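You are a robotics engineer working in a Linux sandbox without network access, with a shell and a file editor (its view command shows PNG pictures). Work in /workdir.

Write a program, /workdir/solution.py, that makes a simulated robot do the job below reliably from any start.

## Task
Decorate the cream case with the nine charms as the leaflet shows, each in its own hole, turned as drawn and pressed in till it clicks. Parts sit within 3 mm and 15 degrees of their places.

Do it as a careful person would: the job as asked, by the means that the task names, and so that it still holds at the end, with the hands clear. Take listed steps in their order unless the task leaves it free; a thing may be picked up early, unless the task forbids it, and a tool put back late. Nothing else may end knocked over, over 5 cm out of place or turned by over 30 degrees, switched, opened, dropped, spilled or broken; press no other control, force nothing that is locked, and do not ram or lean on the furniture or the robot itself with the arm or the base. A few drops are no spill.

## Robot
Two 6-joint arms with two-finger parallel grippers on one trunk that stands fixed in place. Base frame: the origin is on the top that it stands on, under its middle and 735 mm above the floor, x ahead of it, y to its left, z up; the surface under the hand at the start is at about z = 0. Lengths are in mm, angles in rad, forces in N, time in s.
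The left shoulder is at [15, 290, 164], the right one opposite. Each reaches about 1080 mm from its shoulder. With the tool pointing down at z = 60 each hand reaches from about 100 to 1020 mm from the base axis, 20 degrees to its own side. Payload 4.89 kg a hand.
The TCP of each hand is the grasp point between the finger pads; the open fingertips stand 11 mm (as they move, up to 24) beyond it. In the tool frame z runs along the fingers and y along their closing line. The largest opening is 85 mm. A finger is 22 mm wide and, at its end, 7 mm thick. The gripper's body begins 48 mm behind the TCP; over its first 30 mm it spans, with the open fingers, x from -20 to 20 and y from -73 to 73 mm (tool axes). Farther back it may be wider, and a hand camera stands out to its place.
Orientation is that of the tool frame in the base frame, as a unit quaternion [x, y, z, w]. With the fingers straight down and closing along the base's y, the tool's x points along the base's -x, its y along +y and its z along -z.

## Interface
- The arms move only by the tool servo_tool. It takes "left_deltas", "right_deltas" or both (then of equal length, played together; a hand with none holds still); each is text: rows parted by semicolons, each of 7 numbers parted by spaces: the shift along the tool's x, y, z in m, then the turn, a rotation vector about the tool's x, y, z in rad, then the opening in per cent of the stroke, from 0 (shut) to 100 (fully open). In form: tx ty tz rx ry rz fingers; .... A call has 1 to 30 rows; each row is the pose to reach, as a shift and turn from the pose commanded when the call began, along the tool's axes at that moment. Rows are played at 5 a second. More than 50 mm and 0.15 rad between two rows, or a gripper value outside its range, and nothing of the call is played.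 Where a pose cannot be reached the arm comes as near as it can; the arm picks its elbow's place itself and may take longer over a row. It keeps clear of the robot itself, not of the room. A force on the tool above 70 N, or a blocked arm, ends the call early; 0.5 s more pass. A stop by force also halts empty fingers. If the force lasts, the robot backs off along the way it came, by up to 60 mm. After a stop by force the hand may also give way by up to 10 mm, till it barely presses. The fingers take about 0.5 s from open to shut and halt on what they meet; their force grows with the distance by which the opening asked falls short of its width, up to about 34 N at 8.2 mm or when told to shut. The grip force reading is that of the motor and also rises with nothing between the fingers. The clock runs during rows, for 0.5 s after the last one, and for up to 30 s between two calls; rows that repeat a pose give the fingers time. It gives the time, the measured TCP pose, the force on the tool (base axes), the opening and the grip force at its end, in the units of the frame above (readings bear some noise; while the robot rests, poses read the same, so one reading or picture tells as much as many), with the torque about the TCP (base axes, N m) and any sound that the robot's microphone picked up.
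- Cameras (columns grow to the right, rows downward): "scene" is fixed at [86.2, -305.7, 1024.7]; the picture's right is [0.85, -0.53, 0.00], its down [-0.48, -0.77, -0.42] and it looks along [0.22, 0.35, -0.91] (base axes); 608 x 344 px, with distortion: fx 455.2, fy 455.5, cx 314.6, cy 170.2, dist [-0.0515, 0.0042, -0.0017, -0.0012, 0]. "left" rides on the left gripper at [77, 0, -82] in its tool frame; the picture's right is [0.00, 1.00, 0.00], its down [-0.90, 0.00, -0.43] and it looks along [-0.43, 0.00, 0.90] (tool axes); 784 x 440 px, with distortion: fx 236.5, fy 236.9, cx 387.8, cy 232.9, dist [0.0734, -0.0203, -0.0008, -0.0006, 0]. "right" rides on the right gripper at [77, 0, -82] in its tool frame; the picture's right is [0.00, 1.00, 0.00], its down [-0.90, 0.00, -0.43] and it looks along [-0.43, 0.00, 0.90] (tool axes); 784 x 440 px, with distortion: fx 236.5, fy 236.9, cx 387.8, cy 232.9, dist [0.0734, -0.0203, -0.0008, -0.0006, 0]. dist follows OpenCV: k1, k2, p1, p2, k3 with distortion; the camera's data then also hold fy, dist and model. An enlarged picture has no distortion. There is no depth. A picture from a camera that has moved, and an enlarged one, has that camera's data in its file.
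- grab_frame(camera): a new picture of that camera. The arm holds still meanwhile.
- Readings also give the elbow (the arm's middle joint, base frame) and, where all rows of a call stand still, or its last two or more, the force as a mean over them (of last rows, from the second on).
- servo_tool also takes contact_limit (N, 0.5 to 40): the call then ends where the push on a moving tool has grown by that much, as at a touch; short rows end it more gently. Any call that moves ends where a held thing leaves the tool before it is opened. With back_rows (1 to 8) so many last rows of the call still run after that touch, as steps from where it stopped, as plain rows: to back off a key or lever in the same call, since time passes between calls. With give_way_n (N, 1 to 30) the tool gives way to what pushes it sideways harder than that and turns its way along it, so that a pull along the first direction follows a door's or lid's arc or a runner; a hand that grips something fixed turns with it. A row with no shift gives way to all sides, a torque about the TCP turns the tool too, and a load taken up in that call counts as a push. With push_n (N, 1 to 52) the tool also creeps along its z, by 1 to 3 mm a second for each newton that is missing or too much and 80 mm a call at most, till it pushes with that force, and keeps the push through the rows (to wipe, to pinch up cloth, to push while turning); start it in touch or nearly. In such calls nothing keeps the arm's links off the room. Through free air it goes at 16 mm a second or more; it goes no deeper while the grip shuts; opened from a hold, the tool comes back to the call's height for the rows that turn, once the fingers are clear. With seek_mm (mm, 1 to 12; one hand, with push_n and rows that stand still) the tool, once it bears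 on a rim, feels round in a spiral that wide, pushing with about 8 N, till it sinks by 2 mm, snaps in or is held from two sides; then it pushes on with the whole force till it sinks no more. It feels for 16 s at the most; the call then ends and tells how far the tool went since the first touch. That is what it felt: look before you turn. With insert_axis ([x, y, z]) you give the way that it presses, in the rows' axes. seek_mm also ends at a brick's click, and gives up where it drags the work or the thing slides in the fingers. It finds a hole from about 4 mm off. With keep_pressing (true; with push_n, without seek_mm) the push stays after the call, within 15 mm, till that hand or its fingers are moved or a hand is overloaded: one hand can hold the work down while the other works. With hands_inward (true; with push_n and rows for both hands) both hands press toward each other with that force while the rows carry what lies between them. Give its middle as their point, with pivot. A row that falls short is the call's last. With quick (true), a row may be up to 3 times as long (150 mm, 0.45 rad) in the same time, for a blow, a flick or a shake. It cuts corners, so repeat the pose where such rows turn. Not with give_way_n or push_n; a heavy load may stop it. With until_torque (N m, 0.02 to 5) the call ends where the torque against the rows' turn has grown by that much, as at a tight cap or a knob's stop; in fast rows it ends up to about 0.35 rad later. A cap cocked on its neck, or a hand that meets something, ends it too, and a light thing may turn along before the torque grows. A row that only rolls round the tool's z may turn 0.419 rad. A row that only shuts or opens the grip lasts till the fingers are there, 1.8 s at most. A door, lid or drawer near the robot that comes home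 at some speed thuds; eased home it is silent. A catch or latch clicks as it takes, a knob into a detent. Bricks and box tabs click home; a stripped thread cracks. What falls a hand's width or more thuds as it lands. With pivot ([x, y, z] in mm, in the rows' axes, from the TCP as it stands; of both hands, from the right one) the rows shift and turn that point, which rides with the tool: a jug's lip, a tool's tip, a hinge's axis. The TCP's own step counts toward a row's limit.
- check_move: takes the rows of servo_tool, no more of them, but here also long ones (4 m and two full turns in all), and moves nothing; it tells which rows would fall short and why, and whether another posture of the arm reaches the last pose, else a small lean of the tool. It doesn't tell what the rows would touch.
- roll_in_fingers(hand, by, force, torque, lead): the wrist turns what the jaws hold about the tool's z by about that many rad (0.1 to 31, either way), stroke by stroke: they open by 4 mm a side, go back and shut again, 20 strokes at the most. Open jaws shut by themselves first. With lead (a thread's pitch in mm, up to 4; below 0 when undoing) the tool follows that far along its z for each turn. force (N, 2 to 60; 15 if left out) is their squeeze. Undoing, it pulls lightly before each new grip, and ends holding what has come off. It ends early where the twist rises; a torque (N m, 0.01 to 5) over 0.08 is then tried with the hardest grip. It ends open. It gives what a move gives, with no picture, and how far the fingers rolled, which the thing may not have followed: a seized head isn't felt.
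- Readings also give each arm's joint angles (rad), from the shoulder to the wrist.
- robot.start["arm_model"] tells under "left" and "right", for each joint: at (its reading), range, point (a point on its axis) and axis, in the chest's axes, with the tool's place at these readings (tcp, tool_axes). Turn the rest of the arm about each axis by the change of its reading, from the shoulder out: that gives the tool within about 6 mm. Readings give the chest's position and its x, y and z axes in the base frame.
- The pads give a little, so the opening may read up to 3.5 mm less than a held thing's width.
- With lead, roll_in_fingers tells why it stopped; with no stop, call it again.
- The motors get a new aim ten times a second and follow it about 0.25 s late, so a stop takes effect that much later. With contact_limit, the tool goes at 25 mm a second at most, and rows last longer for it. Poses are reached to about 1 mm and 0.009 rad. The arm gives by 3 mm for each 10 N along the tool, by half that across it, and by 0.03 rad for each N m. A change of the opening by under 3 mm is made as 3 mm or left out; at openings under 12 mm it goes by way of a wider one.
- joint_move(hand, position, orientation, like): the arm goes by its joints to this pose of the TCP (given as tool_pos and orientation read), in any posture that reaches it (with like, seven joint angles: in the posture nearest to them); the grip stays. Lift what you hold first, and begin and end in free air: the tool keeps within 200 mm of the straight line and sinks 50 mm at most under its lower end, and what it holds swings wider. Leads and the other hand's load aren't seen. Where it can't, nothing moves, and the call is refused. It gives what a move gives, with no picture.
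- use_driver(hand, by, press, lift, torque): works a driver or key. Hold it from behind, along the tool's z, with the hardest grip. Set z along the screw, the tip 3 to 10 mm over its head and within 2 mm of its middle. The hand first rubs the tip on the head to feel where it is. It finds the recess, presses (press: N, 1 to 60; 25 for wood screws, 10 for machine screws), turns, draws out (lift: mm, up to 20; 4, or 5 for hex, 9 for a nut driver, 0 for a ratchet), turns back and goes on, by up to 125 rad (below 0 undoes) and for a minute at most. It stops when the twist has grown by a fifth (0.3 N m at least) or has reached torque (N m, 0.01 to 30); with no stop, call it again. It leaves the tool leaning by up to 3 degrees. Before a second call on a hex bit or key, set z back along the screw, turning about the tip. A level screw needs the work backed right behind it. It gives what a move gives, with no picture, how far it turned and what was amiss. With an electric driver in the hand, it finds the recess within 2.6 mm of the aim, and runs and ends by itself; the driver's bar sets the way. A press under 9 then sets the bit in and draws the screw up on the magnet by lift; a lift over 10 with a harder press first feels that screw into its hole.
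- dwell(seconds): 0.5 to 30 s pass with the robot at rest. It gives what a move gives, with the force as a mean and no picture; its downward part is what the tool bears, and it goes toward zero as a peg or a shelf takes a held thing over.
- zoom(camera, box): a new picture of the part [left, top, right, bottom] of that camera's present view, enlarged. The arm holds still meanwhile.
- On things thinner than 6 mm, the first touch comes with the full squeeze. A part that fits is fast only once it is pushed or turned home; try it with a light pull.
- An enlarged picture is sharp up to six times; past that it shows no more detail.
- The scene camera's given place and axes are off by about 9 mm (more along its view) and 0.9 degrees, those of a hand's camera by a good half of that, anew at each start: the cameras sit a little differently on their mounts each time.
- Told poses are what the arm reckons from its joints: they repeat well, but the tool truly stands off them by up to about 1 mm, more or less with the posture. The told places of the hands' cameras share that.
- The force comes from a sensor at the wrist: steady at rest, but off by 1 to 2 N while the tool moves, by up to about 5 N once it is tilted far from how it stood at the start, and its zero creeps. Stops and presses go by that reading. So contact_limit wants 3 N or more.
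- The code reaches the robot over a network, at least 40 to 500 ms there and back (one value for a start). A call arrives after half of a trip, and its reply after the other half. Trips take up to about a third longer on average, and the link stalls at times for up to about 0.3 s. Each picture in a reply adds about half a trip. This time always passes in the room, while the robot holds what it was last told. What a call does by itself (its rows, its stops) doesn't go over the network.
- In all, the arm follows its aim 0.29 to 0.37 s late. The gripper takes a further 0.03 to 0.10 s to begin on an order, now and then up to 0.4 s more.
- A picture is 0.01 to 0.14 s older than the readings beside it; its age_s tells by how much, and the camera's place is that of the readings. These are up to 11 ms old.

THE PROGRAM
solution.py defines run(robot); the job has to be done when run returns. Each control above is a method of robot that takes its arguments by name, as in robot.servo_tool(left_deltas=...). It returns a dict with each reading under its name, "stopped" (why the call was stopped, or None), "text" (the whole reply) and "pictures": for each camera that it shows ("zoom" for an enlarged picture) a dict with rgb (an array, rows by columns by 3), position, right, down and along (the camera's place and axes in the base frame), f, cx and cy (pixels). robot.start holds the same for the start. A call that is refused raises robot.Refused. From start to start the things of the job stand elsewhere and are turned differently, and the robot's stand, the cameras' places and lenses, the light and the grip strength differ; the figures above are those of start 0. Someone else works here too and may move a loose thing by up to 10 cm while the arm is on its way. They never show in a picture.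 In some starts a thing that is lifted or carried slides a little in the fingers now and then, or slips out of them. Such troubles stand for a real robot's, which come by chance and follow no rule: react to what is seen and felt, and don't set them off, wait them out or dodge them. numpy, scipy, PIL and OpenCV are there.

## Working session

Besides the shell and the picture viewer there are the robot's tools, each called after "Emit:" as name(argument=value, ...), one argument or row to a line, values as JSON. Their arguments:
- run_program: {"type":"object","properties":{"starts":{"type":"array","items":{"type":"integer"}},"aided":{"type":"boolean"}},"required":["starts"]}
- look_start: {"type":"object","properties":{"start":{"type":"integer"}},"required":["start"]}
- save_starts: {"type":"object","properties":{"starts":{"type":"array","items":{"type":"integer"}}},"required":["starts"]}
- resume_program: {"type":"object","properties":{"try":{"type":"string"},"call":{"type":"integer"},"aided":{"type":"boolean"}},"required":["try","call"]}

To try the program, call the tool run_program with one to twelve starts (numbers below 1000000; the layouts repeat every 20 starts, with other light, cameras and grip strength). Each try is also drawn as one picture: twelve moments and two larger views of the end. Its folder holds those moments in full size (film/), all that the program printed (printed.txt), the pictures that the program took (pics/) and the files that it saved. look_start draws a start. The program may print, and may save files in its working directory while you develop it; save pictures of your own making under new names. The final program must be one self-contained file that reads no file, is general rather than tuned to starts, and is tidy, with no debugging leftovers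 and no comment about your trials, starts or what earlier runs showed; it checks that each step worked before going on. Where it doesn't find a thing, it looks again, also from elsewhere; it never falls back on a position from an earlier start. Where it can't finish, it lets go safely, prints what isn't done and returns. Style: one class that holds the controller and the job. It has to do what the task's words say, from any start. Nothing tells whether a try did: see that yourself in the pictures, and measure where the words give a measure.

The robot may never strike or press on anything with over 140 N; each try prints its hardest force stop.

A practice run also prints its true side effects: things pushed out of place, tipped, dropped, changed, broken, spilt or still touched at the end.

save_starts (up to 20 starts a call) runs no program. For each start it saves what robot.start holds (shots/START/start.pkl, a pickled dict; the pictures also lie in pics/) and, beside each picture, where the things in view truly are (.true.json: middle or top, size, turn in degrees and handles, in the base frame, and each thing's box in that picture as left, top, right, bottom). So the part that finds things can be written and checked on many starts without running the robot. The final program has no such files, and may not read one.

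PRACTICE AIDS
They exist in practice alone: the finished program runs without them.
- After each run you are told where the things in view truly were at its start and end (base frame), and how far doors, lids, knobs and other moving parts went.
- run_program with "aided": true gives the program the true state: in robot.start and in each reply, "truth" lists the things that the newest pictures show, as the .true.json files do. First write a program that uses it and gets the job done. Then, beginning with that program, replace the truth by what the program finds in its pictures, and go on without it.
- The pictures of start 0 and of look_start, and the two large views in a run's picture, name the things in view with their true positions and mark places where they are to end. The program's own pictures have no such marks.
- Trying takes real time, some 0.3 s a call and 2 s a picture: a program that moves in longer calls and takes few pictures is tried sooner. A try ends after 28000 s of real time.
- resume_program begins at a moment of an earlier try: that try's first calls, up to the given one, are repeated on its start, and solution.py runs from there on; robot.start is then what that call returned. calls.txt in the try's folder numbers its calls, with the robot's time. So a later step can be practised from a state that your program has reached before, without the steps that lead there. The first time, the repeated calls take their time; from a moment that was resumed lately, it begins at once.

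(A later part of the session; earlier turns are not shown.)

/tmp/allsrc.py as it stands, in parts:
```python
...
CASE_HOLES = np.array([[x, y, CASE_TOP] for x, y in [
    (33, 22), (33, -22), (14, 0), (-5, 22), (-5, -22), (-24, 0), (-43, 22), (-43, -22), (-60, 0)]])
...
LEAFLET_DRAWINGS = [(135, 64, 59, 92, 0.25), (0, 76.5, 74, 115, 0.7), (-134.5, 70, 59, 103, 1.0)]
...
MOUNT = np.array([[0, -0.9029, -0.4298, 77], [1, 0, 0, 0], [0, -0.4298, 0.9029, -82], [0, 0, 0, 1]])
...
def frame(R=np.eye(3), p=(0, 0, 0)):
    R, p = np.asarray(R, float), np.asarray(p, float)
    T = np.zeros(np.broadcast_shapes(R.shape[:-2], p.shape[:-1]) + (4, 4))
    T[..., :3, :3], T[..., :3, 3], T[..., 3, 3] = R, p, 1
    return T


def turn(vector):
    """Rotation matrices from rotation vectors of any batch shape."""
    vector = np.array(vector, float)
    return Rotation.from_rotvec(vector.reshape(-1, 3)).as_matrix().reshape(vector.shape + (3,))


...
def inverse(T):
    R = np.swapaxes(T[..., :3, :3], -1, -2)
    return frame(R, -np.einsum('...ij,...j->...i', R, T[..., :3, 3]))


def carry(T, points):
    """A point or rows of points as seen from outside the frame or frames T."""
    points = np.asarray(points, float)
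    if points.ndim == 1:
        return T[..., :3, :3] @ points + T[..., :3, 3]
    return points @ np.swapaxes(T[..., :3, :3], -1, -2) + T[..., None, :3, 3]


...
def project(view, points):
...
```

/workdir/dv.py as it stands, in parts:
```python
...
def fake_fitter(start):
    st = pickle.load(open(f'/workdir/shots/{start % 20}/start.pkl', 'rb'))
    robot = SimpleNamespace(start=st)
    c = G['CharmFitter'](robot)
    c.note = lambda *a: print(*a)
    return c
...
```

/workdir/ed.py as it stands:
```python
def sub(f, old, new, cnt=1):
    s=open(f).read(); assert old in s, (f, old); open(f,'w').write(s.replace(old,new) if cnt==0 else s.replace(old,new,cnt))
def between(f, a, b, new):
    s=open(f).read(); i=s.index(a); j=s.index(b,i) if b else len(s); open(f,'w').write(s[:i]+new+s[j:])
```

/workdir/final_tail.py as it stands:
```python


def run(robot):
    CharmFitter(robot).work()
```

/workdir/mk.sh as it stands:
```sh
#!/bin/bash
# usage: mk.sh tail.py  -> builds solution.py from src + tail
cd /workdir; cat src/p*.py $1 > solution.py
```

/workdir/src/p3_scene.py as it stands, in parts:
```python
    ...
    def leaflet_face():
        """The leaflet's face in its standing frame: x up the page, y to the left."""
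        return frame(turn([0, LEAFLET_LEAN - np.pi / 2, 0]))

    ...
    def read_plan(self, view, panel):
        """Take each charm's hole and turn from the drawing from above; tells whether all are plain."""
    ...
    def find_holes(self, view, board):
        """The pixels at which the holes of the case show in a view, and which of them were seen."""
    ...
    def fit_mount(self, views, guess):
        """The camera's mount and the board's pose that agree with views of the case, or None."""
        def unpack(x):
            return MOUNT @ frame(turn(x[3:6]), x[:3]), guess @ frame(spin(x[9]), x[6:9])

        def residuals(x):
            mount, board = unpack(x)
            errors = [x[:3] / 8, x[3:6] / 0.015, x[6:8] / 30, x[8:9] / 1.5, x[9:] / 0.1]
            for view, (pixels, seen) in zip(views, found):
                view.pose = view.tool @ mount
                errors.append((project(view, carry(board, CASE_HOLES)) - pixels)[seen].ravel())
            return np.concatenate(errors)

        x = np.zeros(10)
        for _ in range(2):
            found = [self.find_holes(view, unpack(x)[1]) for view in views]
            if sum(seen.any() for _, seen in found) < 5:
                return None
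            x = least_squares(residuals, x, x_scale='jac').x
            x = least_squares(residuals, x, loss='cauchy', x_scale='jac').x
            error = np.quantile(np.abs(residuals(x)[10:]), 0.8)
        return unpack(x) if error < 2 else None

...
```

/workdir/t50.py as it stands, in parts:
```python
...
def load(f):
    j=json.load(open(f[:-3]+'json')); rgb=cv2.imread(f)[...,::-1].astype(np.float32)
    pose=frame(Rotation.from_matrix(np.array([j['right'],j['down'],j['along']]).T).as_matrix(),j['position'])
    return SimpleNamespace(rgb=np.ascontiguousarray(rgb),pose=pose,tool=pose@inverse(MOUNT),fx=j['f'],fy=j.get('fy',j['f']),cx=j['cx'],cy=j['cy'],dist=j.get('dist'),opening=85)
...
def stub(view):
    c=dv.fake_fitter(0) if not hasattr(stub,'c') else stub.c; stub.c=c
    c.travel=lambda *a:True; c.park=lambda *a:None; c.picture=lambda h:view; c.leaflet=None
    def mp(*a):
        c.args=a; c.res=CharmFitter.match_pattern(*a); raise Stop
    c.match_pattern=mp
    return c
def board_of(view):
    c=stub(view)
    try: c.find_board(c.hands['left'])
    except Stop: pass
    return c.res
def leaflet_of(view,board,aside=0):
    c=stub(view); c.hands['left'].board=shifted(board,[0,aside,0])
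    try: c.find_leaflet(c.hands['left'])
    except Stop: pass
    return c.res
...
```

```bash
cd /workdir; export OMP_NUM_THREADS=1 OPENBLAS_NUM_THREADS=1; cat > t52.py <<'EOF'
from t50 import *
import pickle,os
def groups(r):
    fs=[f for f in sorted(glob.glob(r+'/pics/*.png')) if not os.path.basename(f).startswith('000')][:45]
    out=[]
    for f in fs:
        k=f[:-4].split('_')[-1]
        if out and out[-1][0]==k: out[-1][1].append(f)
        else: out.append((k,[f]))
    return out
def runs():
    seen=set()
    for r in sorted(glob.glob('runs/0[23]*'))[::-1]:
        s=r.split('start')[1]; G=groups(r)
        if s in seen or [k for k,_ in G[:7]]!=['left','zoom','left','zoom','left','zoom','right']: continue
        seen.add(s); yield s,G
if __name__=='__main__':
  c=dv.fake_fitter(0); D={}
  for n,(s,G) in enumerate(runs()):
    if n%2!=int(sys.argv[1]): continue
    b,_=board_of(load(G[0][1][0])); line=s.rjust(6); D[s]=dict(b=b)
    for side,fs in (('left',G[1][1]),('right',G[5][1])):
        views=[load(f) for f in fs]; first=[int(c.find_holes(v,b)[1].sum()) for v in views]
        fit=c.fit_mount(views,b); D[s][side]=fit
        if fit is None: line+=' FAIL'; continue
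        m,B=fit; F=[c.find_holes(v,B) for v in views]
        e=np.concatenate([(project(v,carry(B,CASE_HOLES))-p)[k].ravel() for v,(p,k) in zip(views,F)])
        line+=f" | {''.join(map(str,first))} {''.join(str(k.sum()) for _,k in F)} e{np.quantile(np.abs(e),.8):.1f} m{(inverse(MOUNT)@m)[:3,3].round(0).astype(int)}"
    print(line,flush=True)
  pickle.dump(D,open(f'/tmp/cal{sys.argv[1]}.pkl','wb'))
EOF
python t52.py 0 > /tmp/a0 & python t52.py 1 > /tmp/a1; wait; cat /tmp/a0 /tmp/a1
```

```text
905125 | 98988999 98988999 e0.4 m[ 3 -4 -3] | 98988999 98988999 e0.6 m[ 5 -2 11]
613784 | 98988999 98988999 e0.6 m[-1  4  8] | 989889999 989889999 e0.7 m[ 3 -1  2]
240463 | 98988999 98989999 e0.5 m[ 5  2 -7] | 98988999 98988999 e0.6 m[-8 -2  2]
   118 | 98889999 99989999 e0.6 m[-1 -5 -1] | 9888998 9999999 e0.7 m[ 3 -8  3]
   116 | 989889999 989889999 e0.6 m[ 4  3 -2] | 98988999 98988999 e0.6 m[-5 -2 -2]
   114 | 98889999 98889999 e0.5 m[ 6 -3  6] | 98889999 98889999 e0.8 m[ 1 -5  2]
   112 | 98988999 98988999 e0.5 m[2 2 5] | 989889999 989889999 e0.5 m[-3 -7 -3]
   110 | 98889999 98889999 e0.6 m[  0   5 -11] | 9888999 9888999 e0.7 m[-3  2 -1]
   108 | 98988999 98988999 e0.4 m[ 3  4 -7] | 98988999 98988999 e0.5 m[-4  1 -3]
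   106 | 98988999 98988999 e0.4 m[-1  1  5] | 98988999 98988999 e0.4 m[1 5 2]
   104 | 98988999 98988999 e0.5 m[0 2 0] | 989889999 989889999 e0.6 m[ 4  3 -8]
   102 | 98988999 98988999 e0.5 m[-1  7 -8] | 98988999 98988999 e0.6 m[ 2  3 -2]
   100 | 98988999 98988999 e0.4 m[6 4 1] | 98988999 98988999 e0.7 m[ 5  4 -5]
     2 | 98988999 98988999 e0.6 m[ 0  3 11] | 98988999 98988999 e0.6 m[ 2  1 -1]
    39 | 98988999 98988999 e0.4 m[ 3  2 -7] | 98988999 98988999 e0.5 m[-2 -3  3]
    37 | 98889999 98889999 e0.5 m[0 1 1] | 9888999 9888999 e0.6 m[ 1 -1 -3]
    34 | 98889999 98889999 e0.8 m[ 1 -2  1] | 98889999 98889999 e0.7 m[-1  2 -1]
    30 | 98889999 99999999 e0.6 m[-3 -5 -4] | 9998999 9998999 e0.5 m[-1  1 -4]
    28 | 98988999 98988999 e0.4 m[ 1 -3 -9] | 98988999 98988999 e0.6 m[ 0  3 12]
    26 | 98988999 98988999 e0.5 m[0 3 2] | 98988999 98988999 e0.6 m[-3 -1  4]
    24 | 98988999 98988999 e0.6 m[ 0 -6 -8] | 999989999 989889999 e0.7 m[8 5 6]
    22 | 98988999 98988999 e0.5 m[1 3 9] | 98988999 98988999 e0.5 m[ 1  2 -1]
    20 | 98988999 98988999 e0.4 m[-4 -2 -7] | 98988999 98988999 e0.5 m[0 5 1]
    35 | 98988999 99999999 e0.4 m[ 0 -2 12] | 99998999 99998999 e0.7 m[-2  4  5]
    16 | 98889999 98889999 e0.6 m[-1  1  6] | 9888999 9888999 e0.7 m[1 2 3]
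    11 | 98988999 98988999 e0.6 m[-6 -2 -4] | 98988999 98988999 e0.5 m[2 2 2]
    18 | 98889999 98889999 e0.5 m[ 0  2 -1] | 9888999 9888999 e0.7 m[0 4 1]
     9 | 98889999 98889999 e0.6 m[-5  0  1] | 98889999 98889999 e0.5 m[-1 -4  5]
    14 | 98889999 98889999 e0.5 m[-7  3  2] | 98889999 98889999 e0.6 m[-3  2 -7]
    10 | 98889999 98889999 e0.6 m[2 6 4] | 9888990 9888999 e0.4 m[  2   7 -16]
     6 | 98988999 98988999 e0.6 m[0 1 8] | 98088999 98988999 e0.6 m[ 4 -7  8]
     3 | 98988998 99999999 e0.7 m[ 4 -5  3] | 98998999 98988999 e0.6 m[-3  2 -2]
     0 | 98988999 98988999 e0.5 m[ 5 -2 -3] | 98988999 98988999 e0.4 m[ 4  5 -1]
  7340 | 98988999 99999999 e0.4 m[-5 -6 12] | 99999999 99999999 e0.5 m[-1 -4 -3]
 51921 | 98988999 98988999 e0.8 m[ 2 -2  0] | 98988999 98988999 e0.5 m[1 5 0]
   119 | 98988999 98988999 e0.6 m[-1  5  2] | 98988999 98988999 e0.6 m[-1  7  1]
   117 | 98889999 98889999 e0.7 m[5 2 5] | 9888999 9888999 e0.9 m[-3  5 12]
   115 | 98988999 98988999 e0.5 m[ 0 -3  0] | 98988999 98988999 e0.9 m[-3  0 -6]
   113 | 98889999 98889999 e0.5 m[ 2 -2 -1] | 98889999 98889999 e0.6 m[-5  4 -2]
   111 | 98988999 98988999 e0.6 m[-1  4 -4] | 98988999 98988999 e0.5 m[-1  6 -8]
   109 | 98889999 98889999 e0.8 m[-3 -2  8] | 98889999 98889999 e0.6 m[ 1 -3 -8]
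   107 | 98988999 98988999 e0.4 m[-2  6 -5] | 989889999 989889999 e0.5 m[ 3  3 -8]
   105 | 98988999 98988999 e0.5 m[-1  1 -8] | 98988999 98988999 e0.6 m[ 3 -5 -1]
   103 | 98988999 98988999 e0.4 m[-1 -2 11] | 98988999 98988999 e0.5 m[ 0 -1  3]
   101 | 98988999 98988999 e0.6 m[-1  1  9] | 98988999 98988999 e0.5 m[-3 -5 -1]
    33 | 98889999 98889999 e0.7 m[-2  1 13] | 98889999 98889999 e0.5 m[-3 -1  4]
    48 | 98988999 98988999 e0.5 m[-5  3  1] | 98989999 98989999 e0.5 m[-1 -1 -2]
    38 | 98889999 98889999 e0.6 m[ 3  3 -3] | 9888999 9888999 e0.6 m[-5  1  6]
    36 | 989889999 989889999 e0.5 m[ 5 -4  3] | 98988999 98988999 e0.6 m[ -1   7 -10]
    31 | 98988999 98988999 e0.7 m[ 4  2 -3] | 98988999 98988999 e0.7 m[1 3 4]
    29 | 98889999 98889999 e0.6 m[-2  1 16] | 98889999 98889999 e0.5 m[-2 -3 -4]
    27 | 98988999 98988999 e0.6 m[-1  3 -4] | 989889999 989889999 e0.6 m[-1 -3  4]
    25 | 98988999 98988999 e0.6 m[-3  2 -2] | 98988999 98988999 e0.5 m[ 1 -4 -5]
    23 | 98988999 98988999 e0.5 m[-3  3 -4] | 98988999 98988999 e0.4 m[ -2  -1 -10]
    21 | 98988998 99999999 e0.6 m[ 3 -6  8] | 98988999 99998999 e0.5 m[ 1 -5 -9]
    12 | 98988999 99988999 e0.5 m[ 5  0 -3] | 98988999 98988999 e0.5 m[-1 -6  1]
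    32 | 98988999 98988999 e0.5 m[0 2 4] | 989889999 989889999 e0.6 m[-1  1 -2]
    15 | 98988999 98988999 e0.7 m[-3  0  8] | 98988999 98988999 e0.6 m[ 1 -2  3]
    19 | 98988999 98988999 e0.5 m[-1 -4 -8] | 98988999 98988999 e0.6 m[-4  2  2]
    17 | 98889999 98889999 e0.5 m[-4  2 -6] | 9888999 9888999 e0.4 m[-4 -2 -5]
     8 | 98988999 98988999 e0.5 m[ 2  2 -2] | 98988999 98988999 e0.5 m[ 4 -1 -5]
    13 | 98889999 98889999 e0.7 m[ 5 -1  0] | 98889999 98889999 e0.5 m[3 2 0]
     7 | 98988999 98988999 e0.5 m[0 1 0] | 989889999 989889999 e0.6 m[4 2 2]
     4 | 98988999 98988999 e0.6 m[0 0 3] | 989889999 989889999 e0.6 m[-2 -3 -1]
     1 | 98988999 98988999 e0.6 m[-7  0 -2] | 98988999 98988999 e0.7 m[-6  4  1]
```

```bash
cd /workdir; export OMP_NUM_THREADS=1 OPENBLAS_NUM_THREADS=1; cat > t53.py <<'EOF'
# stress: pretend that the nominal mount is far from the true one
from t52 import *
D={**pickle.load(open('/tmp/cal0.pkl','rb')),**pickle.load(open('/tmp/cal1.pkl','rb'))}
c=dv.fake_fitter(0); rng=np.random.default_rng(1); N=MOUNT.copy()
for n,(s,G) in enumerate(runs()):
    if n%3: continue
    m,B=D[s]['left']; line=s.rjust(6)
    for z in (-23,23):
        off=np.r_[rng.choice([-1,1],2)*10,z]; nominal=m@inverse(frame(turn(rng.choice([-1,1],3)*0.016),off)); g['MOUNT']=nominal
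        def ld(f):
            v=load(f); v.pose=v.tool@nominal; return v
        b,sb=board_of(ld(G[0][1][0])); stub.c.hands['left'].mount=nominal; l,sl=leaflet_of(ld(G[0][1][1]),b)
        views=[ld(f) for f in G[1][1]]; first=[int(c.find_holes(v,b)[1].sum()) for v in views]; fit=c.fit_mount(views,b)
        line+=f" | B{sb:.2f} L{sl:.2f} db{(b-B)[:2,3].round(0)} {''.join(map(str,first))} "+('FAIL' if fit is None else f'{np.abs((fit[0]-m)[:3,3]).max():.1f} {np.abs((fit[1]-B)[:3,3]).max():.1f}')
    print(line,flush=True)
EOF
cat > t54.py <<'EOF'
from t52 import *
D={**pickle.load(open('/tmp/cal0.pkl','rb')),**pickle.load(open('/tmp/cal1.pkl','rb'))}
c=dv.fake_fitter(0); W={}; 
for n,(s,G) in enumerate(runs()):
    m,B=D[s]['left']
    def ld(f):
        v=load(f); v.pose=v.tool@m; return v
    stub(None).hands['left'].mount=m
    l,sl=leaflet_of(ld(G[2][1][0]),B)
    left, up = LEAFLET_DRAWINGS[-1][:2]; panel = l @ c.leaflet_face() @ frame(p=[up, left, 0])
    rec=[]; mt=cv2.matchTemplate
    def spy(*a): r=mt(*a); rec.append(r.max()); return r
    cv2.matchTemplate=spy; lsa=g['linear_sum_assignment']; ap=[]
    def spy2(a): r=lsa(a); ap.append(a[r].max()); return r
    g['linear_sum_assignment']=spy2
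    ok=c.read_plan(ld(G[3][1][0]),panel); cv2.matchTemplate=mt; g['linear_sum_assignment']=lsa
    i=0
    for k,ch in c.charms.items():
        q=len(np.arange(0,360/ch.shape.symmetry,15)); r=rec[i:i+q]; i+=q; W.setdefault(k,[]).append((r[0],r[0]-max(r[1:]),ch.hole,ch.turn))
    W.setdefault('all',[]).append((sl,ap[0],ok,len(G[3][1])))
for k,v in W.items(): v=np.array(v,float); print(k,len(v),np.round(v.min(0),3).tolist(),np.round(v.max(0),3).tolist())
EOF
python t53.py > /tmp/a0 & python t54.py > /tmp/a1; wait; cat /tmp/a0 /tmp/a1
```

```text
905125 | B0.81 L0.77 db[-3. -0.] 90009990 FAIL | B0.81 L0.77 db[-12.  17.] 99990900 0.0 0.0
 51921 | B0.81 L0.77 db[  2. -19.] 90989000 FAIL | B0.81 L0.77 db[-12.  17.] 99980900 0.0 0.0
   118 | B0.80 L0.76 db[  1. -21.] 90009000 FAIL | B0.81 L0.74 db[13. 21.] 90089000 FAIL
   115 | B0.79 L0.76 db[18. 19.] 98970990 0.0 0.0 | B0.79 L0.76 db[-25.   4.] 99990990 0.0 0.0
   112 | B0.82 L0.77 db[-14.  18.] 90007900 FAIL | B0.82 L0.76 db[11. -1.] 90007900 FAIL
   109 | B0.82 L0.76 db[-15.  -2.] 90009000 FAIL | B0.82 L0.76 db[-23.  15.] 99900000 FAIL
   106 | B0.81 L0.76 db[-17.  18.] 90009900 FAIL | B0.81 L0.76 db[ 7. -5.] 90008990 FAIL
   103 | B0.79 L0.77 db[-17.  -5.] 90009900 FAIL | B0.79 L0.77 db[-25.  -3.] 99999000 0.0 0.0
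   100 | B0.78 L0.76 db[-3.  4.] 90099900 FAIL | B0.79 L0.77 db[-26.  -2.] 99999000 0.0 0.0
    48 | B0.80 L0.76 db[ -1. -19.] 90090900 FAIL | B0.80 L0.76 db[ -4. -18.] 90007990 FAIL
    37 | B0.79 L0.76 db[ 3. -1.] 90009909 FAIL | B0.79 L0.76 db[-8. 19.] 99999000 0.0 0.0
    31 | B0.78 L0.77 db[2. 1.] 98978998 0.0 0.0 | B0.78 L0.77 db[-13.  -2.] 98999990 0.0 0.0
    28 | B0.81 L0.77 db[19. -6.] 97989990 0.0 0.0 | B0.81 L0.77 db[ 9. -6.] 90078990 0.0 0.0
    25 | B0.80 L0.77 db[ 2. -3.] 90989998 0.1 0.0 | B0.80 L0.76 db[-12. -20.] 98998990 0.0 0.0
    22 | B0.82 L0.77 db[ 4. -1.] 97989999 0.0 0.0 | B0.82 L0.76 db[-24. -19.] 99990000 FAIL
    12 | B0.82 L0.77 db[  7. -19.] 98989900 0.0 0.0 | B0.82 L0.77 db[-10.  -5.] 99999990 0.0 0.0
    16 | B0.79 L0.77 db[-14.  14.] 90099000 FAIL | B0.78 L0.77 db[-20. -19.] 99909000 FAIL
    19 | B0.79 L0.77 db[17.  0.] 98978000 0.0 0.0 | B0.79 L0.77 db[-5.  1.] 90000990 FAIL
     9 | B0.80 L0.77 db[ 1. 17.] 90099900 FAIL | B0.81 L0.77 db[-22.   4.] 99909900 0.1 0.0
    13 | B0.82 L0.76 db[18.  0.] 97809980 0.0 0.0 | B0.82 L0.76 db[-24.  -4.] 99990000 FAIL
     6 | B0.81 L0.77 db[-17.  -4.] 90000900 FAIL | B0.81 L0.77 db[ 7. -5.] 90008990 FAIL
     1 | B0.78 L0.76 db[16. -0.] 97978090 0.0 0.0 | B0.78 L0.77 db[-12.  17.] 89980900 0.0 0.0
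heart 65 [0.933, 0.074, 0.0, 0.0] [0.985, 0.083, 0.0, 0.0]
star 65 [0.834, 0.08, 1.0, 0.0] [0.957, 0.107, 1.0, 0.0]
flower 65 [0.681, 0.07, 2.0, 0.0] [0.934, 0.1, 2.0, 0.0]
clover 65 [0.858, 0.082, 3.0, 0.0] [0.961, 0.097, 3.0, 0.0]
raindrop 65 [0.931, 0.035, 4.0, 0.0] [0.981, 0.04, 4.0, 0.0]
diamond 65 [0.81, 0.067, 5.0, 0.0] [0.958, 0.083, 5.0, 0.0]
arrow 65 [0.956, 0.1, 6.0, 0.0] [0.987, 0.129, 6.0, 0.0]
sun 65 [0.832, 0.043, 7.0, 0.0] [0.963, 0.055, 7.0, 0.0]
hexagon 65 [0.905, 0.023, 8.0, 0.0] [0.975, 0.027, 8.0, 0.0]
all 65 [0.753, 0.226, 1.0, 1.0] [0.777, 0.811, 1.0, 1.0]
```

```bash
cd /workdir; export OMP_NUM_THREADS=1 OPENBLAS_NUM_THREADS=1; cat > e.py <<'EOF'
from ed import *
p3='src/p3_scene.py'
sub(p3,'''        for _ in range(2):
            found = [self.find_holes(view, unpack(x)[1]) for view in views]
            if sum(seen.any() for _, seen in found) < 5:
''','''        for fewest in (1, 3, 5):
            found = [self.find_holes(view, unpack(x)[1]) for view in views]
            if sum(seen.any() for _, seen in found) < fewest:
''')
EOF
PYTHONPATH=. python e.py; cp /tmp/cal0.pkl /tmp/old0.pkl; cp /tmp/cal1.pkl /tmp/old1.pkl; time python t53.py
```

```text
905125 | B0.81 L0.77 db[-3. -0.] 90009990 0.0 0.0 | B0.81 L0.77 db[-12.  17.] 99990900 0.0 0.0
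 51921 | B0.81 L0.77 db[  2. -19.] 90989000 0.0 0.0 | B0.81 L0.77 db[-12.  17.] 99980900 0.0 0.0
   118 | B0.80 L0.76 db[  1. -21.] 90009000 0.0 0.0 | B0.81 L0.74 db[13. 21.] 90089000 0.0 0.0
   115 | B0.79 L0.76 db[18. 19.] 98970990 0.0 0.0 | B0.79 L0.76 db[-25.   4.] 99990990 0.0 0.0
   112 | B0.82 L0.77 db[-14.  18.] 90007900 0.0 0.0 | B0.82 L0.76 db[11. -1.] 90007900 0.0 0.0
   109 | B0.82 L0.76 db[-15.  -2.] 90009000 0.0 0.0 | B0.82 L0.76 db[-23.  15.] 99900000 0.0 0.0
   106 | B0.81 L0.76 db[-17.  18.] 90009900 0.0 0.0 | B0.81 L0.76 db[ 7. -5.] 90008990 0.0 0.0
   103 | B0.79 L0.77 db[-17.  -5.] 90009900 0.0 0.0 | B0.79 L0.77 db[-25.  -3.] 99999000 0.0 0.0
   100 | B0.78 L0.76 db[-3.  4.] 90099900 0.0 0.0 | B0.79 L0.77 db[-26.  -2.] 99999000 0.0 0.0
    48 | B0.80 L0.76 db[ -1. -19.] 90090900 0.0 0.0 | B0.80 L0.76 db[ -4. -18.] 90007990 0.0 0.0
    37 | B0.79 L0.76 db[ 3. -1.] 90009909 0.0 0.0 | B0.79 L0.76 db[-8. 19.] 99999000 0.0 0.0
    31 | B0.78 L0.77 db[2. 1.] 98978998 0.0 0.0 | B0.78 L0.77 db[-13.  -2.] 98999990 0.0 0.0
    28 | B0.81 L0.77 db[19. -6.] 97989990 0.0 0.0 | B0.81 L0.77 db[ 9. -6.] 90078990 0.0 0.0
    25 | B0.80 L0.77 db[ 2. -3.] 90989998 0.1 0.0 | B0.80 L0.76 db[-12. -20.] 98998990 0.0 0.0
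    22 | B0.82 L0.77 db[ 4. -1.] 97989999 0.0 0.0 | B0.82 L0.76 db[-24. -19.] 99990000 0.0 0.0
    12 | B0.82 L0.77 db[  7. -19.] 98989900 0.0 0.0 | B0.82 L0.77 db[-10.  -5.] 99999990 0.0 0.0
    16 | B0.79 L0.77 db[-14.  14.] 90099000 0.0 0.0 | B0.78 L0.77 db[-20. -19.] 99909000 0.0 0.0
    19 | B0.79 L0.77 db[17.  0.] 98978000 0.0 0.0 | B0.79 L0.77 db[-5.  1.] 90000990 0.0 0.0
     9 | B0.80 L0.77 db[ 1. 17.] 90099900 0.0 0.0 | B0.81 L0.77 db[-22.   4.] 99909900 0.0 0.0
    13 | B0.82 L0.76 db[18.  0.] 97809980 0.0 0.0 | B0.82 L0.76 db[-24.  -4.] 99990000 0.0 0.0
     6 | B0.81 L0.77 db[-17.  -4.] 90000900 0.0 0.0 | B0.81 L0.77 db[ 7. -5.] 90008990 0.0 0.0
     1 | B0.78 L0.76 db[16. -0.] 97978090 0.0 0.0 | B0.78 L0.77 db[-12.  17.] 89980900 0.0 0.0
real	3m37.273s
user	3m58.703s
sys	0m13.183s
```

```bash
cd /workdir; ./mk.sh final_tail.py; python scan.py; md5sum solution.py; cp solution.py final_v3.py
```

```text
unused ['run', '__init__']
long lines [] 1663
['print']
3f7cb41875478e2b8110ceb8f352a9de  solution.py
```

Emit:
run_program(
  starts=[88002],
  aided=false,
)

```text
start 88002: the program ran to its end; ended at 834 s after 577 calls; force stops 0; side effects: none; picture: runs/038_start88002/film.png
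truly, at the start (base frame, mm): red heart charm middle [418.0, -133.0, 12.0], turned -147.0 degrees; yellow star charm middle [170.0, 59.0, 12.0], turned -15.0 degrees; pink flower charm middle [116.0, -122.0, 6.0], turned -85.0 degrees; green clover charm middle [192.0, 243.0, 12.0], turned 93.0 degrees; blue raindrop charm middle [419.0, -174.0, 12.0], turned 100.0 degrees; purple diamond charm middle [406.0, 250.0, 12.0], turned 37.0 degrees; orange sun charm middle [362.0, 303.0, 6.0], turned 78.0 degrees; teal hexagon charm middle [283.0, 247.0, 12.0], turned -116.0 degrees; charm case leaflet middle [558.0, 59.0, 133.0], turned -86.0 degrees; cream charm case middle [290.0, 5.0, 25.0], turned -90.0 degrees; steel case form middle [290.0, 5.0, 17.0], turned -90.0 degrees; charm case board middle [290.0, 5.0, 3.0], turned -90.0 degrees; charm stand middle [295.0, 162.0, 12.0], turned -90.0 degrees; charm stand middle [295.0, -153.0, 12.0], turned -90.0 degrees
truly, at the end (base frame, mm): red heart charm middle [323.0, 27.0, 34.0], turned -89.0 degrees; yellow star charm middle [322.0, -18.0, 34.0], turned 126.0 degrees; pink flower charm middle [304.0, 5.0, 34.0], turned -150.0 degrees; green clover charm middle [285.0, 27.0, 34.0], turned 90.0 degrees; blue raindrop charm middle [286.0, -17.0, 34.0], turned -90.0 degrees; purple diamond charm middle [266.0, 5.0, 34.0], turned -89.0 degrees; black arrow charm middle [248.0, 26.0, 34.0], turned -91.0 degrees; orange sun charm middle [247.0, -17.0, 34.0], turned 59.0 degrees; teal hexagon charm middle [230.0, 4.0, 34.0], turned -150.0 degrees; charm stand middle [295.0, 162.0, 12.0], turned -90.0 degrees; charm stand middle [295.0, -153.0, 12.0], turned -90.0 degrees
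All nine charms are pressed in.
```

Emit:
save_starts(
  starts=[1000,1001,1002,1003,1004,1005,1006,1007,1008,1009,1010,1011,1012,1013,1014,1015,1016,1017,1018,1019],
)

```text
shots/1000: start.pkl, pics/000_scene.true.json, pics/000_right.true.json, pics/000_left.true.json
shots/1001: start.pkl, pics/000_scene.true.json, pics/000_right.true.json, pics/000_left.true.json
shots/1002: start.pkl, pics/000_scene.true.json, pics/000_right.true.json, pics/000_left.true.json
shots/1003: start.pkl, pics/000_scene.true.json, pics/000_right.true.json, pics/000_left.true.json
shots/1004: start.pkl, pics/000_scene.true.json, pics/000_right.true.json, pics/000_left.true.json
shots/1005: start.pkl, pics/000_scene.true.json, pics/000_right.true.json, pics/000_left.true.json
shots/1006: start.pkl, pics/000_scene.true.json, pics/000_right.true.json, pics/000_left.true.json
shots/1007: start.pkl, pics/000_scene.true.json, pics/000_right.true.json, pics/000_left.true.json
shots/1008: start.pkl, pics/000_scene.true.json, pics/000_right.true.json, pics/000_left.true.json
shots/1009: start.pkl, pics/000_scene.true.json, pics/000_right.true.json, pics/000_left.true.json
shots/1010: start.pkl, pics/000_scene.true.json, pics/000_right.true.json, pics/000_left.true.json
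shots/1011: start.pkl, pics/000_scene.true.json, pics/000_right.true.json, pics/000_left.true.json
shots/1012: start.pkl, pics/000_scene.true.json, pics/000_right.true.json, pics/000_left.true.json
shots/1013: start.pkl, pics/000_scene.true.json, pics/000_right.true.json, pics/000_left.true.json
shots/1014: start.pkl, pics/000_scene.true.json, pics/000_right.true.json, pics/000_left.true.json
shots/1015: start.pkl, pics/000_scene.true.json, pics/000_right.true.json, pics/000_left.true.json
shots/1016: start.pkl, pics/000_scene.true.json, pics/000_right.true.json, pics/000_left.true.json
shots/1017: start.pkl, pics/000_scene.true.json, pics/000_right.true.json, pics/000_left.true.json
shots/1018: start.pkl, pics/000_scene.true.json, pics/000_right.true.json, pics/000_left.true.json
shots/1019: start.pkl, pics/000_scene.true.json, pics/000_right.true.json, pics/000_left.true.json
```

Emit:
save_starts(
  starts=[31020,31021,31022,31023,31024,31025,31026,31027,31028,31029,31030,31031,31032,31033,31034,31035,31036,31037,31038,31039],
)

```text
shots/31020: start.pkl, pics/000_scene.true.json, pics/000_right.true.json, pics/000_left.true.json
shots/31021: start.pkl, pics/000_scene.true.json, pics/000_right.true.json, pics/000_left.true.json
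shots/31022: start.pkl, pics/000_scene.true.json, pics/000_right.true.json, pics/000_left.true.json
shots/31023: start.pkl, pics/000_scene.true.json, pics/000_right.true.json, pics/000_left.true.json
shots/31024: start.pkl, pics/000_scene.true.json, pics/000_right.true.json, pics/000_left.true.json
shots/31025: start.pkl, pics/000_scene.true.json, pics/000_right.true.json, pics/000_left.true.json
shots/31026: start.pkl, pics/000_scene.true.json, pics/000_right.true.json, pics/000_left.true.json
shots/31027: start.pkl, pics/000_scene.true.json, pics/000_right.true.json, pics/000_left.true.json
shots/31028: start.pkl, pics/000_scene.true.json, pics/000_right.true.json, pics/000_left.true.json
shots/31029: start.pkl, pics/000_scene.true.json, pics/000_right.true.json, pics/000_left.true.json
shots/31030: start.pkl, pics/000_scene.true.json, pics/000_right.true.json, pics/000_left.true.json
shots/31031: start.pkl, pics/000_scene.true.json, pics/000_right.true.json, pics/000_left.true.json
shots/31032: start.pkl, pics/000_scene.true.json, pics/000_right.true.json, pics/000_left.true.json
shots/31033: start.pkl, pics/000_scene.true.json, pics/000_right.true.json, pics/000_left.true.json
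shots/31034: start.pkl, pics/000_scene.true.json, pics/000_right.true.json, pics/000_left.true.json
shots/31035: start.pkl, pics/000_scene.true.json, pics/000_right.true.json, pics/000_left.true.json
shots/31036: start.pkl, pics/000_scene.true.json, pics/000_right.true.json, pics/000_left.true.json
shots/31037: start.pkl, pics/000_scene.true.json, pics/000_right.true.json, pics/000_left.true.json
shots/31038: start.pkl, pics/000_scene.true.json, pics/000_right.true.json, pics/000_left.true.json
shots/31039: start.pkl, pics/000_scene.true.json, pics/000_right.true.json, pics/000_left.true.json
```

Emit:
save_starts(
  starts=[452040,452041,452042,452043,452044,452045,452046,452047,452048,452049,452050,452051,452052,452053,452054,452055,452056,452057,452058,452059],
)

```text
shots/452040: start.pkl, pics/000_scene.true.json, pics/000_right.true.json, pics/000_left.true.json
shots/452041: start.pkl, pics/000_scene.true.json, pics/000_right.true.json, pics/000_left.true.json
shots/452042: start.pkl, pics/000_scene.true.json, pics/000_right.true.json, pics/000_left.true.json
shots/452043: start.pkl, pics/000_scene.true.json, pics/000_right.true.json, pics/000_left.true.json
shots/452044: start.pkl, pics/000_scene.true.json, pics/000_right.true.json, pics/000_left.true.json
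shots/452045: start.pkl, pics/000_scene.true.json, pics/000_right.true.json, pics/000_left.true.json
shots/452046: start.pkl, pics/000_scene.true.json, pics/000_right.true.json, pics/000_left.true.json
shots/452047: start.pkl, pics/000_scene.true.json, pics/000_right.true.json, pics/000_left.true.json
shots/452048: start.pkl, pics/000_scene.true.json, pics/000_right.true.json, pics/000_left.true.json
shots/452049: start.pkl, pics/000_scene.true.json, pics/000_right.true.json, pics/000_left.true.json
shots/452050: start.pkl, pics/000_scene.true.json, pics/000_right.true.json, pics/000_left.true.json
shots/452051: start.pkl, pics/000_scene.true.json, pics/000_right.true.json, pics/000_left.true.json
shots/452052: start.pkl, pics/000_scene.true.json, pics/000_right.true.json, pics/000_left.true.json
shots/452053: start.pkl, pics/000_scene.true.json, pics/000_right.true.json, pics/000_left.true.json
shots/452054: start.pkl, pics/000_scene.true.json, pics/000_right.true.json, pics/000_left.true.json
shots/452055: start.pkl, pics/000_scene.true.json, pics/000_right.true.json, pics/000_left.true.json
shots/452056: start.pkl, pics/000_scene.true.json, pics/000_right.true.json, pics/000_left.true.json
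shots/452057: start.pkl, pics/000_scene.true.json, pics/000_right.true.json, pics/000_left.true.json
shots/452058: start.pkl, pics/000_scene.true.json, pics/000_right.true.json, pics/000_left.true.json
shots/452059: start.pkl, pics/000_scene.true.json, pics/000_right.true.json, pics/000_left.true.json
```

Emit:
save_starts(
  starts=[2060,2061,2062,2063,2064,2065,2066,2067,2068,2069,2070,2071,2072,2073,2074,2075,2076,2077,2078,2079],
)

```text
shots/2060: start.pkl, pics/000_scene.true.json, pics/000_right.true.json, pics/000_left.true.json
shots/2061: start.pkl, pics/000_scene.true.json, pics/000_right.true.json, pics/000_left.true.json
shots/2062: start.pkl, pics/000_scene.true.json, pics/000_right.true.json, pics/000_left.true.json
shots/2063: start.pkl, pics/000_scene.true.json, pics/000_right.true.json, pics/000_left.true.json
shots/2064: start.pkl, pics/000_scene.true.json, pics/000_right.true.json, pics/000_left.true.json
shots/2065: start.pkl, pics/000_scene.true.json, pics/000_right.true.json, pics/000_left.true.json
shots/2066: start.pkl, pics/000_scene.true.json, pics/000_right.true.json, pics/000_left.true.json
shots/2067: start.pkl, pics/000_scene.true.json, pics/000_right.true.json, pics/000_left.true.json
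shots/2068: start.pkl, pics/000_scene.true.json, pics/000_right.true.json, pics/000_left.true.json
shots/2069: start.pkl, pics/000_scene.true.json, pics/000_right.true.json, pics/000_left.true.json
shots/2070: start.pkl, pics/000_scene.true.json, pics/000_right.true.json, pics/000_left.true.json
shots/2071: start.pkl, pics/000_scene.true.json, pics/000_right.true.json, pics/000_left.true.json
shots/2072: start.pkl, pics/000_scene.true.json, pics/000_right.true.json, pics/000_left.true.json
shots/2073: start.pkl, pics/000_scene.true.json, pics/000_right.true.json, pics/000_left.true.json
shots/2074: start.pkl, pics/000_scene.true.json, pics/000_right.true.json, pics/000_left.true.json
shots/2075: start.pkl, pics/000_scene.true.json, pics/000_right.true.json, pics/000_left.true.json
shots/2076: start.pkl, pics/000_scene.true.json, pics/000_right.true.json, pics/000_left.true.json
shots/2077: start.pkl, pics/000_scene.true.json, pics/000_right.true.json, pics/000_left.true.json
shots/2078: start.pkl, pics/000_scene.true.json, pics/000_right.true.json, pics/000_left.true.json
shots/2079: start.pkl, pics/000_scene.true.json, pics/000_right.true.json, pics/000_left.true.json
```

```bash
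cd /workdir; cat > t55.py <<'EOF'
import glob,cv2,numpy as np
np.set_printoptions(suppress=True,precision=3,linewidth=200)
def stats(f):
    im=cv2.imread(f)[...,::-1].astype(np.float32); l=np.log(im+12); br=l.mean(-1); rg=l[...,0]-l[...,1]; yb=(l[...,0]+l[...,1])/2-l[...,2]
    m=(br>np.quantile(br,.5))&(np.abs(rg)<.13)&(np.abs(yb)<.2)
    g=im.mean(-1); n=np.median(np.abs(g-cv2.blur(g,(3,3)))[m])
    gr=np.hypot(cv2.Sobel(g,5,1,0),cv2.Sobel(g,5,0,1))[260:]; b=cv2.GaussianBlur(g,(0,0),2); gb=np.hypot(cv2.Sobel(b,5,1,0),cv2.Sobel(b,5,0,1))[260:]
    return [np.median(g[m]),np.median(rg[m]),np.median(yb[m]),n,np.quantile(gr,.995)/np.quantile(gb,.995)]
old={r.split('start')[1]:r for r in glob.glob('runs/0[23]*')}
new={r.split('/')[1]:r for r in glob.glob('shots/*') if r.split('/')[1].isdigit() and r.split('/')[1] not in old}
O=np.array([stats(r+f'/pics/000_{s}.png') for r in old.values() for s in ('left','right')])
K=[(k,s) for k in new for s in ('left','right')]; N=np.array([stats(new[k]+f'/pics/000_{s}.png') for k,s in K])
print('run  ',len(O),O.min(0),O.max(0)); print('saved',len(N),N.min(0),N.max(0))
for i,n in enumerate('bright rg yb noise sharp'.split()):
    o=np.argsort(N[:,i]); print(n,[(K[j][0]+K[j][1][0],round(float(N[j,i]),3)) for j in [*o[:2],*o[-2:]]])
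EOF
python t55.py
```

```text
run   134 [123.667  -0.069  -0.03    0.333   1.772] [240.      0.122   0.142   1.37    3.085]
saved 160 [125.667  -0.044  -0.052   0.333   1.751] [239.667   0.121   0.163   1.333   3.042]
bright [('452050r', 125.667), ('2078r', 133.0), ('2070l', 236.0), ('1003l', 239.667)]
rg [('2076r', -0.044), ('31039l', -0.042), ('2063l', 0.075), ('2064r', 0.121)]
yb [('31039l', -0.052), ('2076r', -0.042), ('2079l', 0.129), ('2064r', 0.163)]
noise [('452056l', 0.333), ('1004l', 0.333), ('2064r', 1.333), ('1007l', 1.333)]
sharp [('452040r', 1.751), ('1009r', 1.78), ('2075l', 3.028), ('31023l', 3.042)]
```

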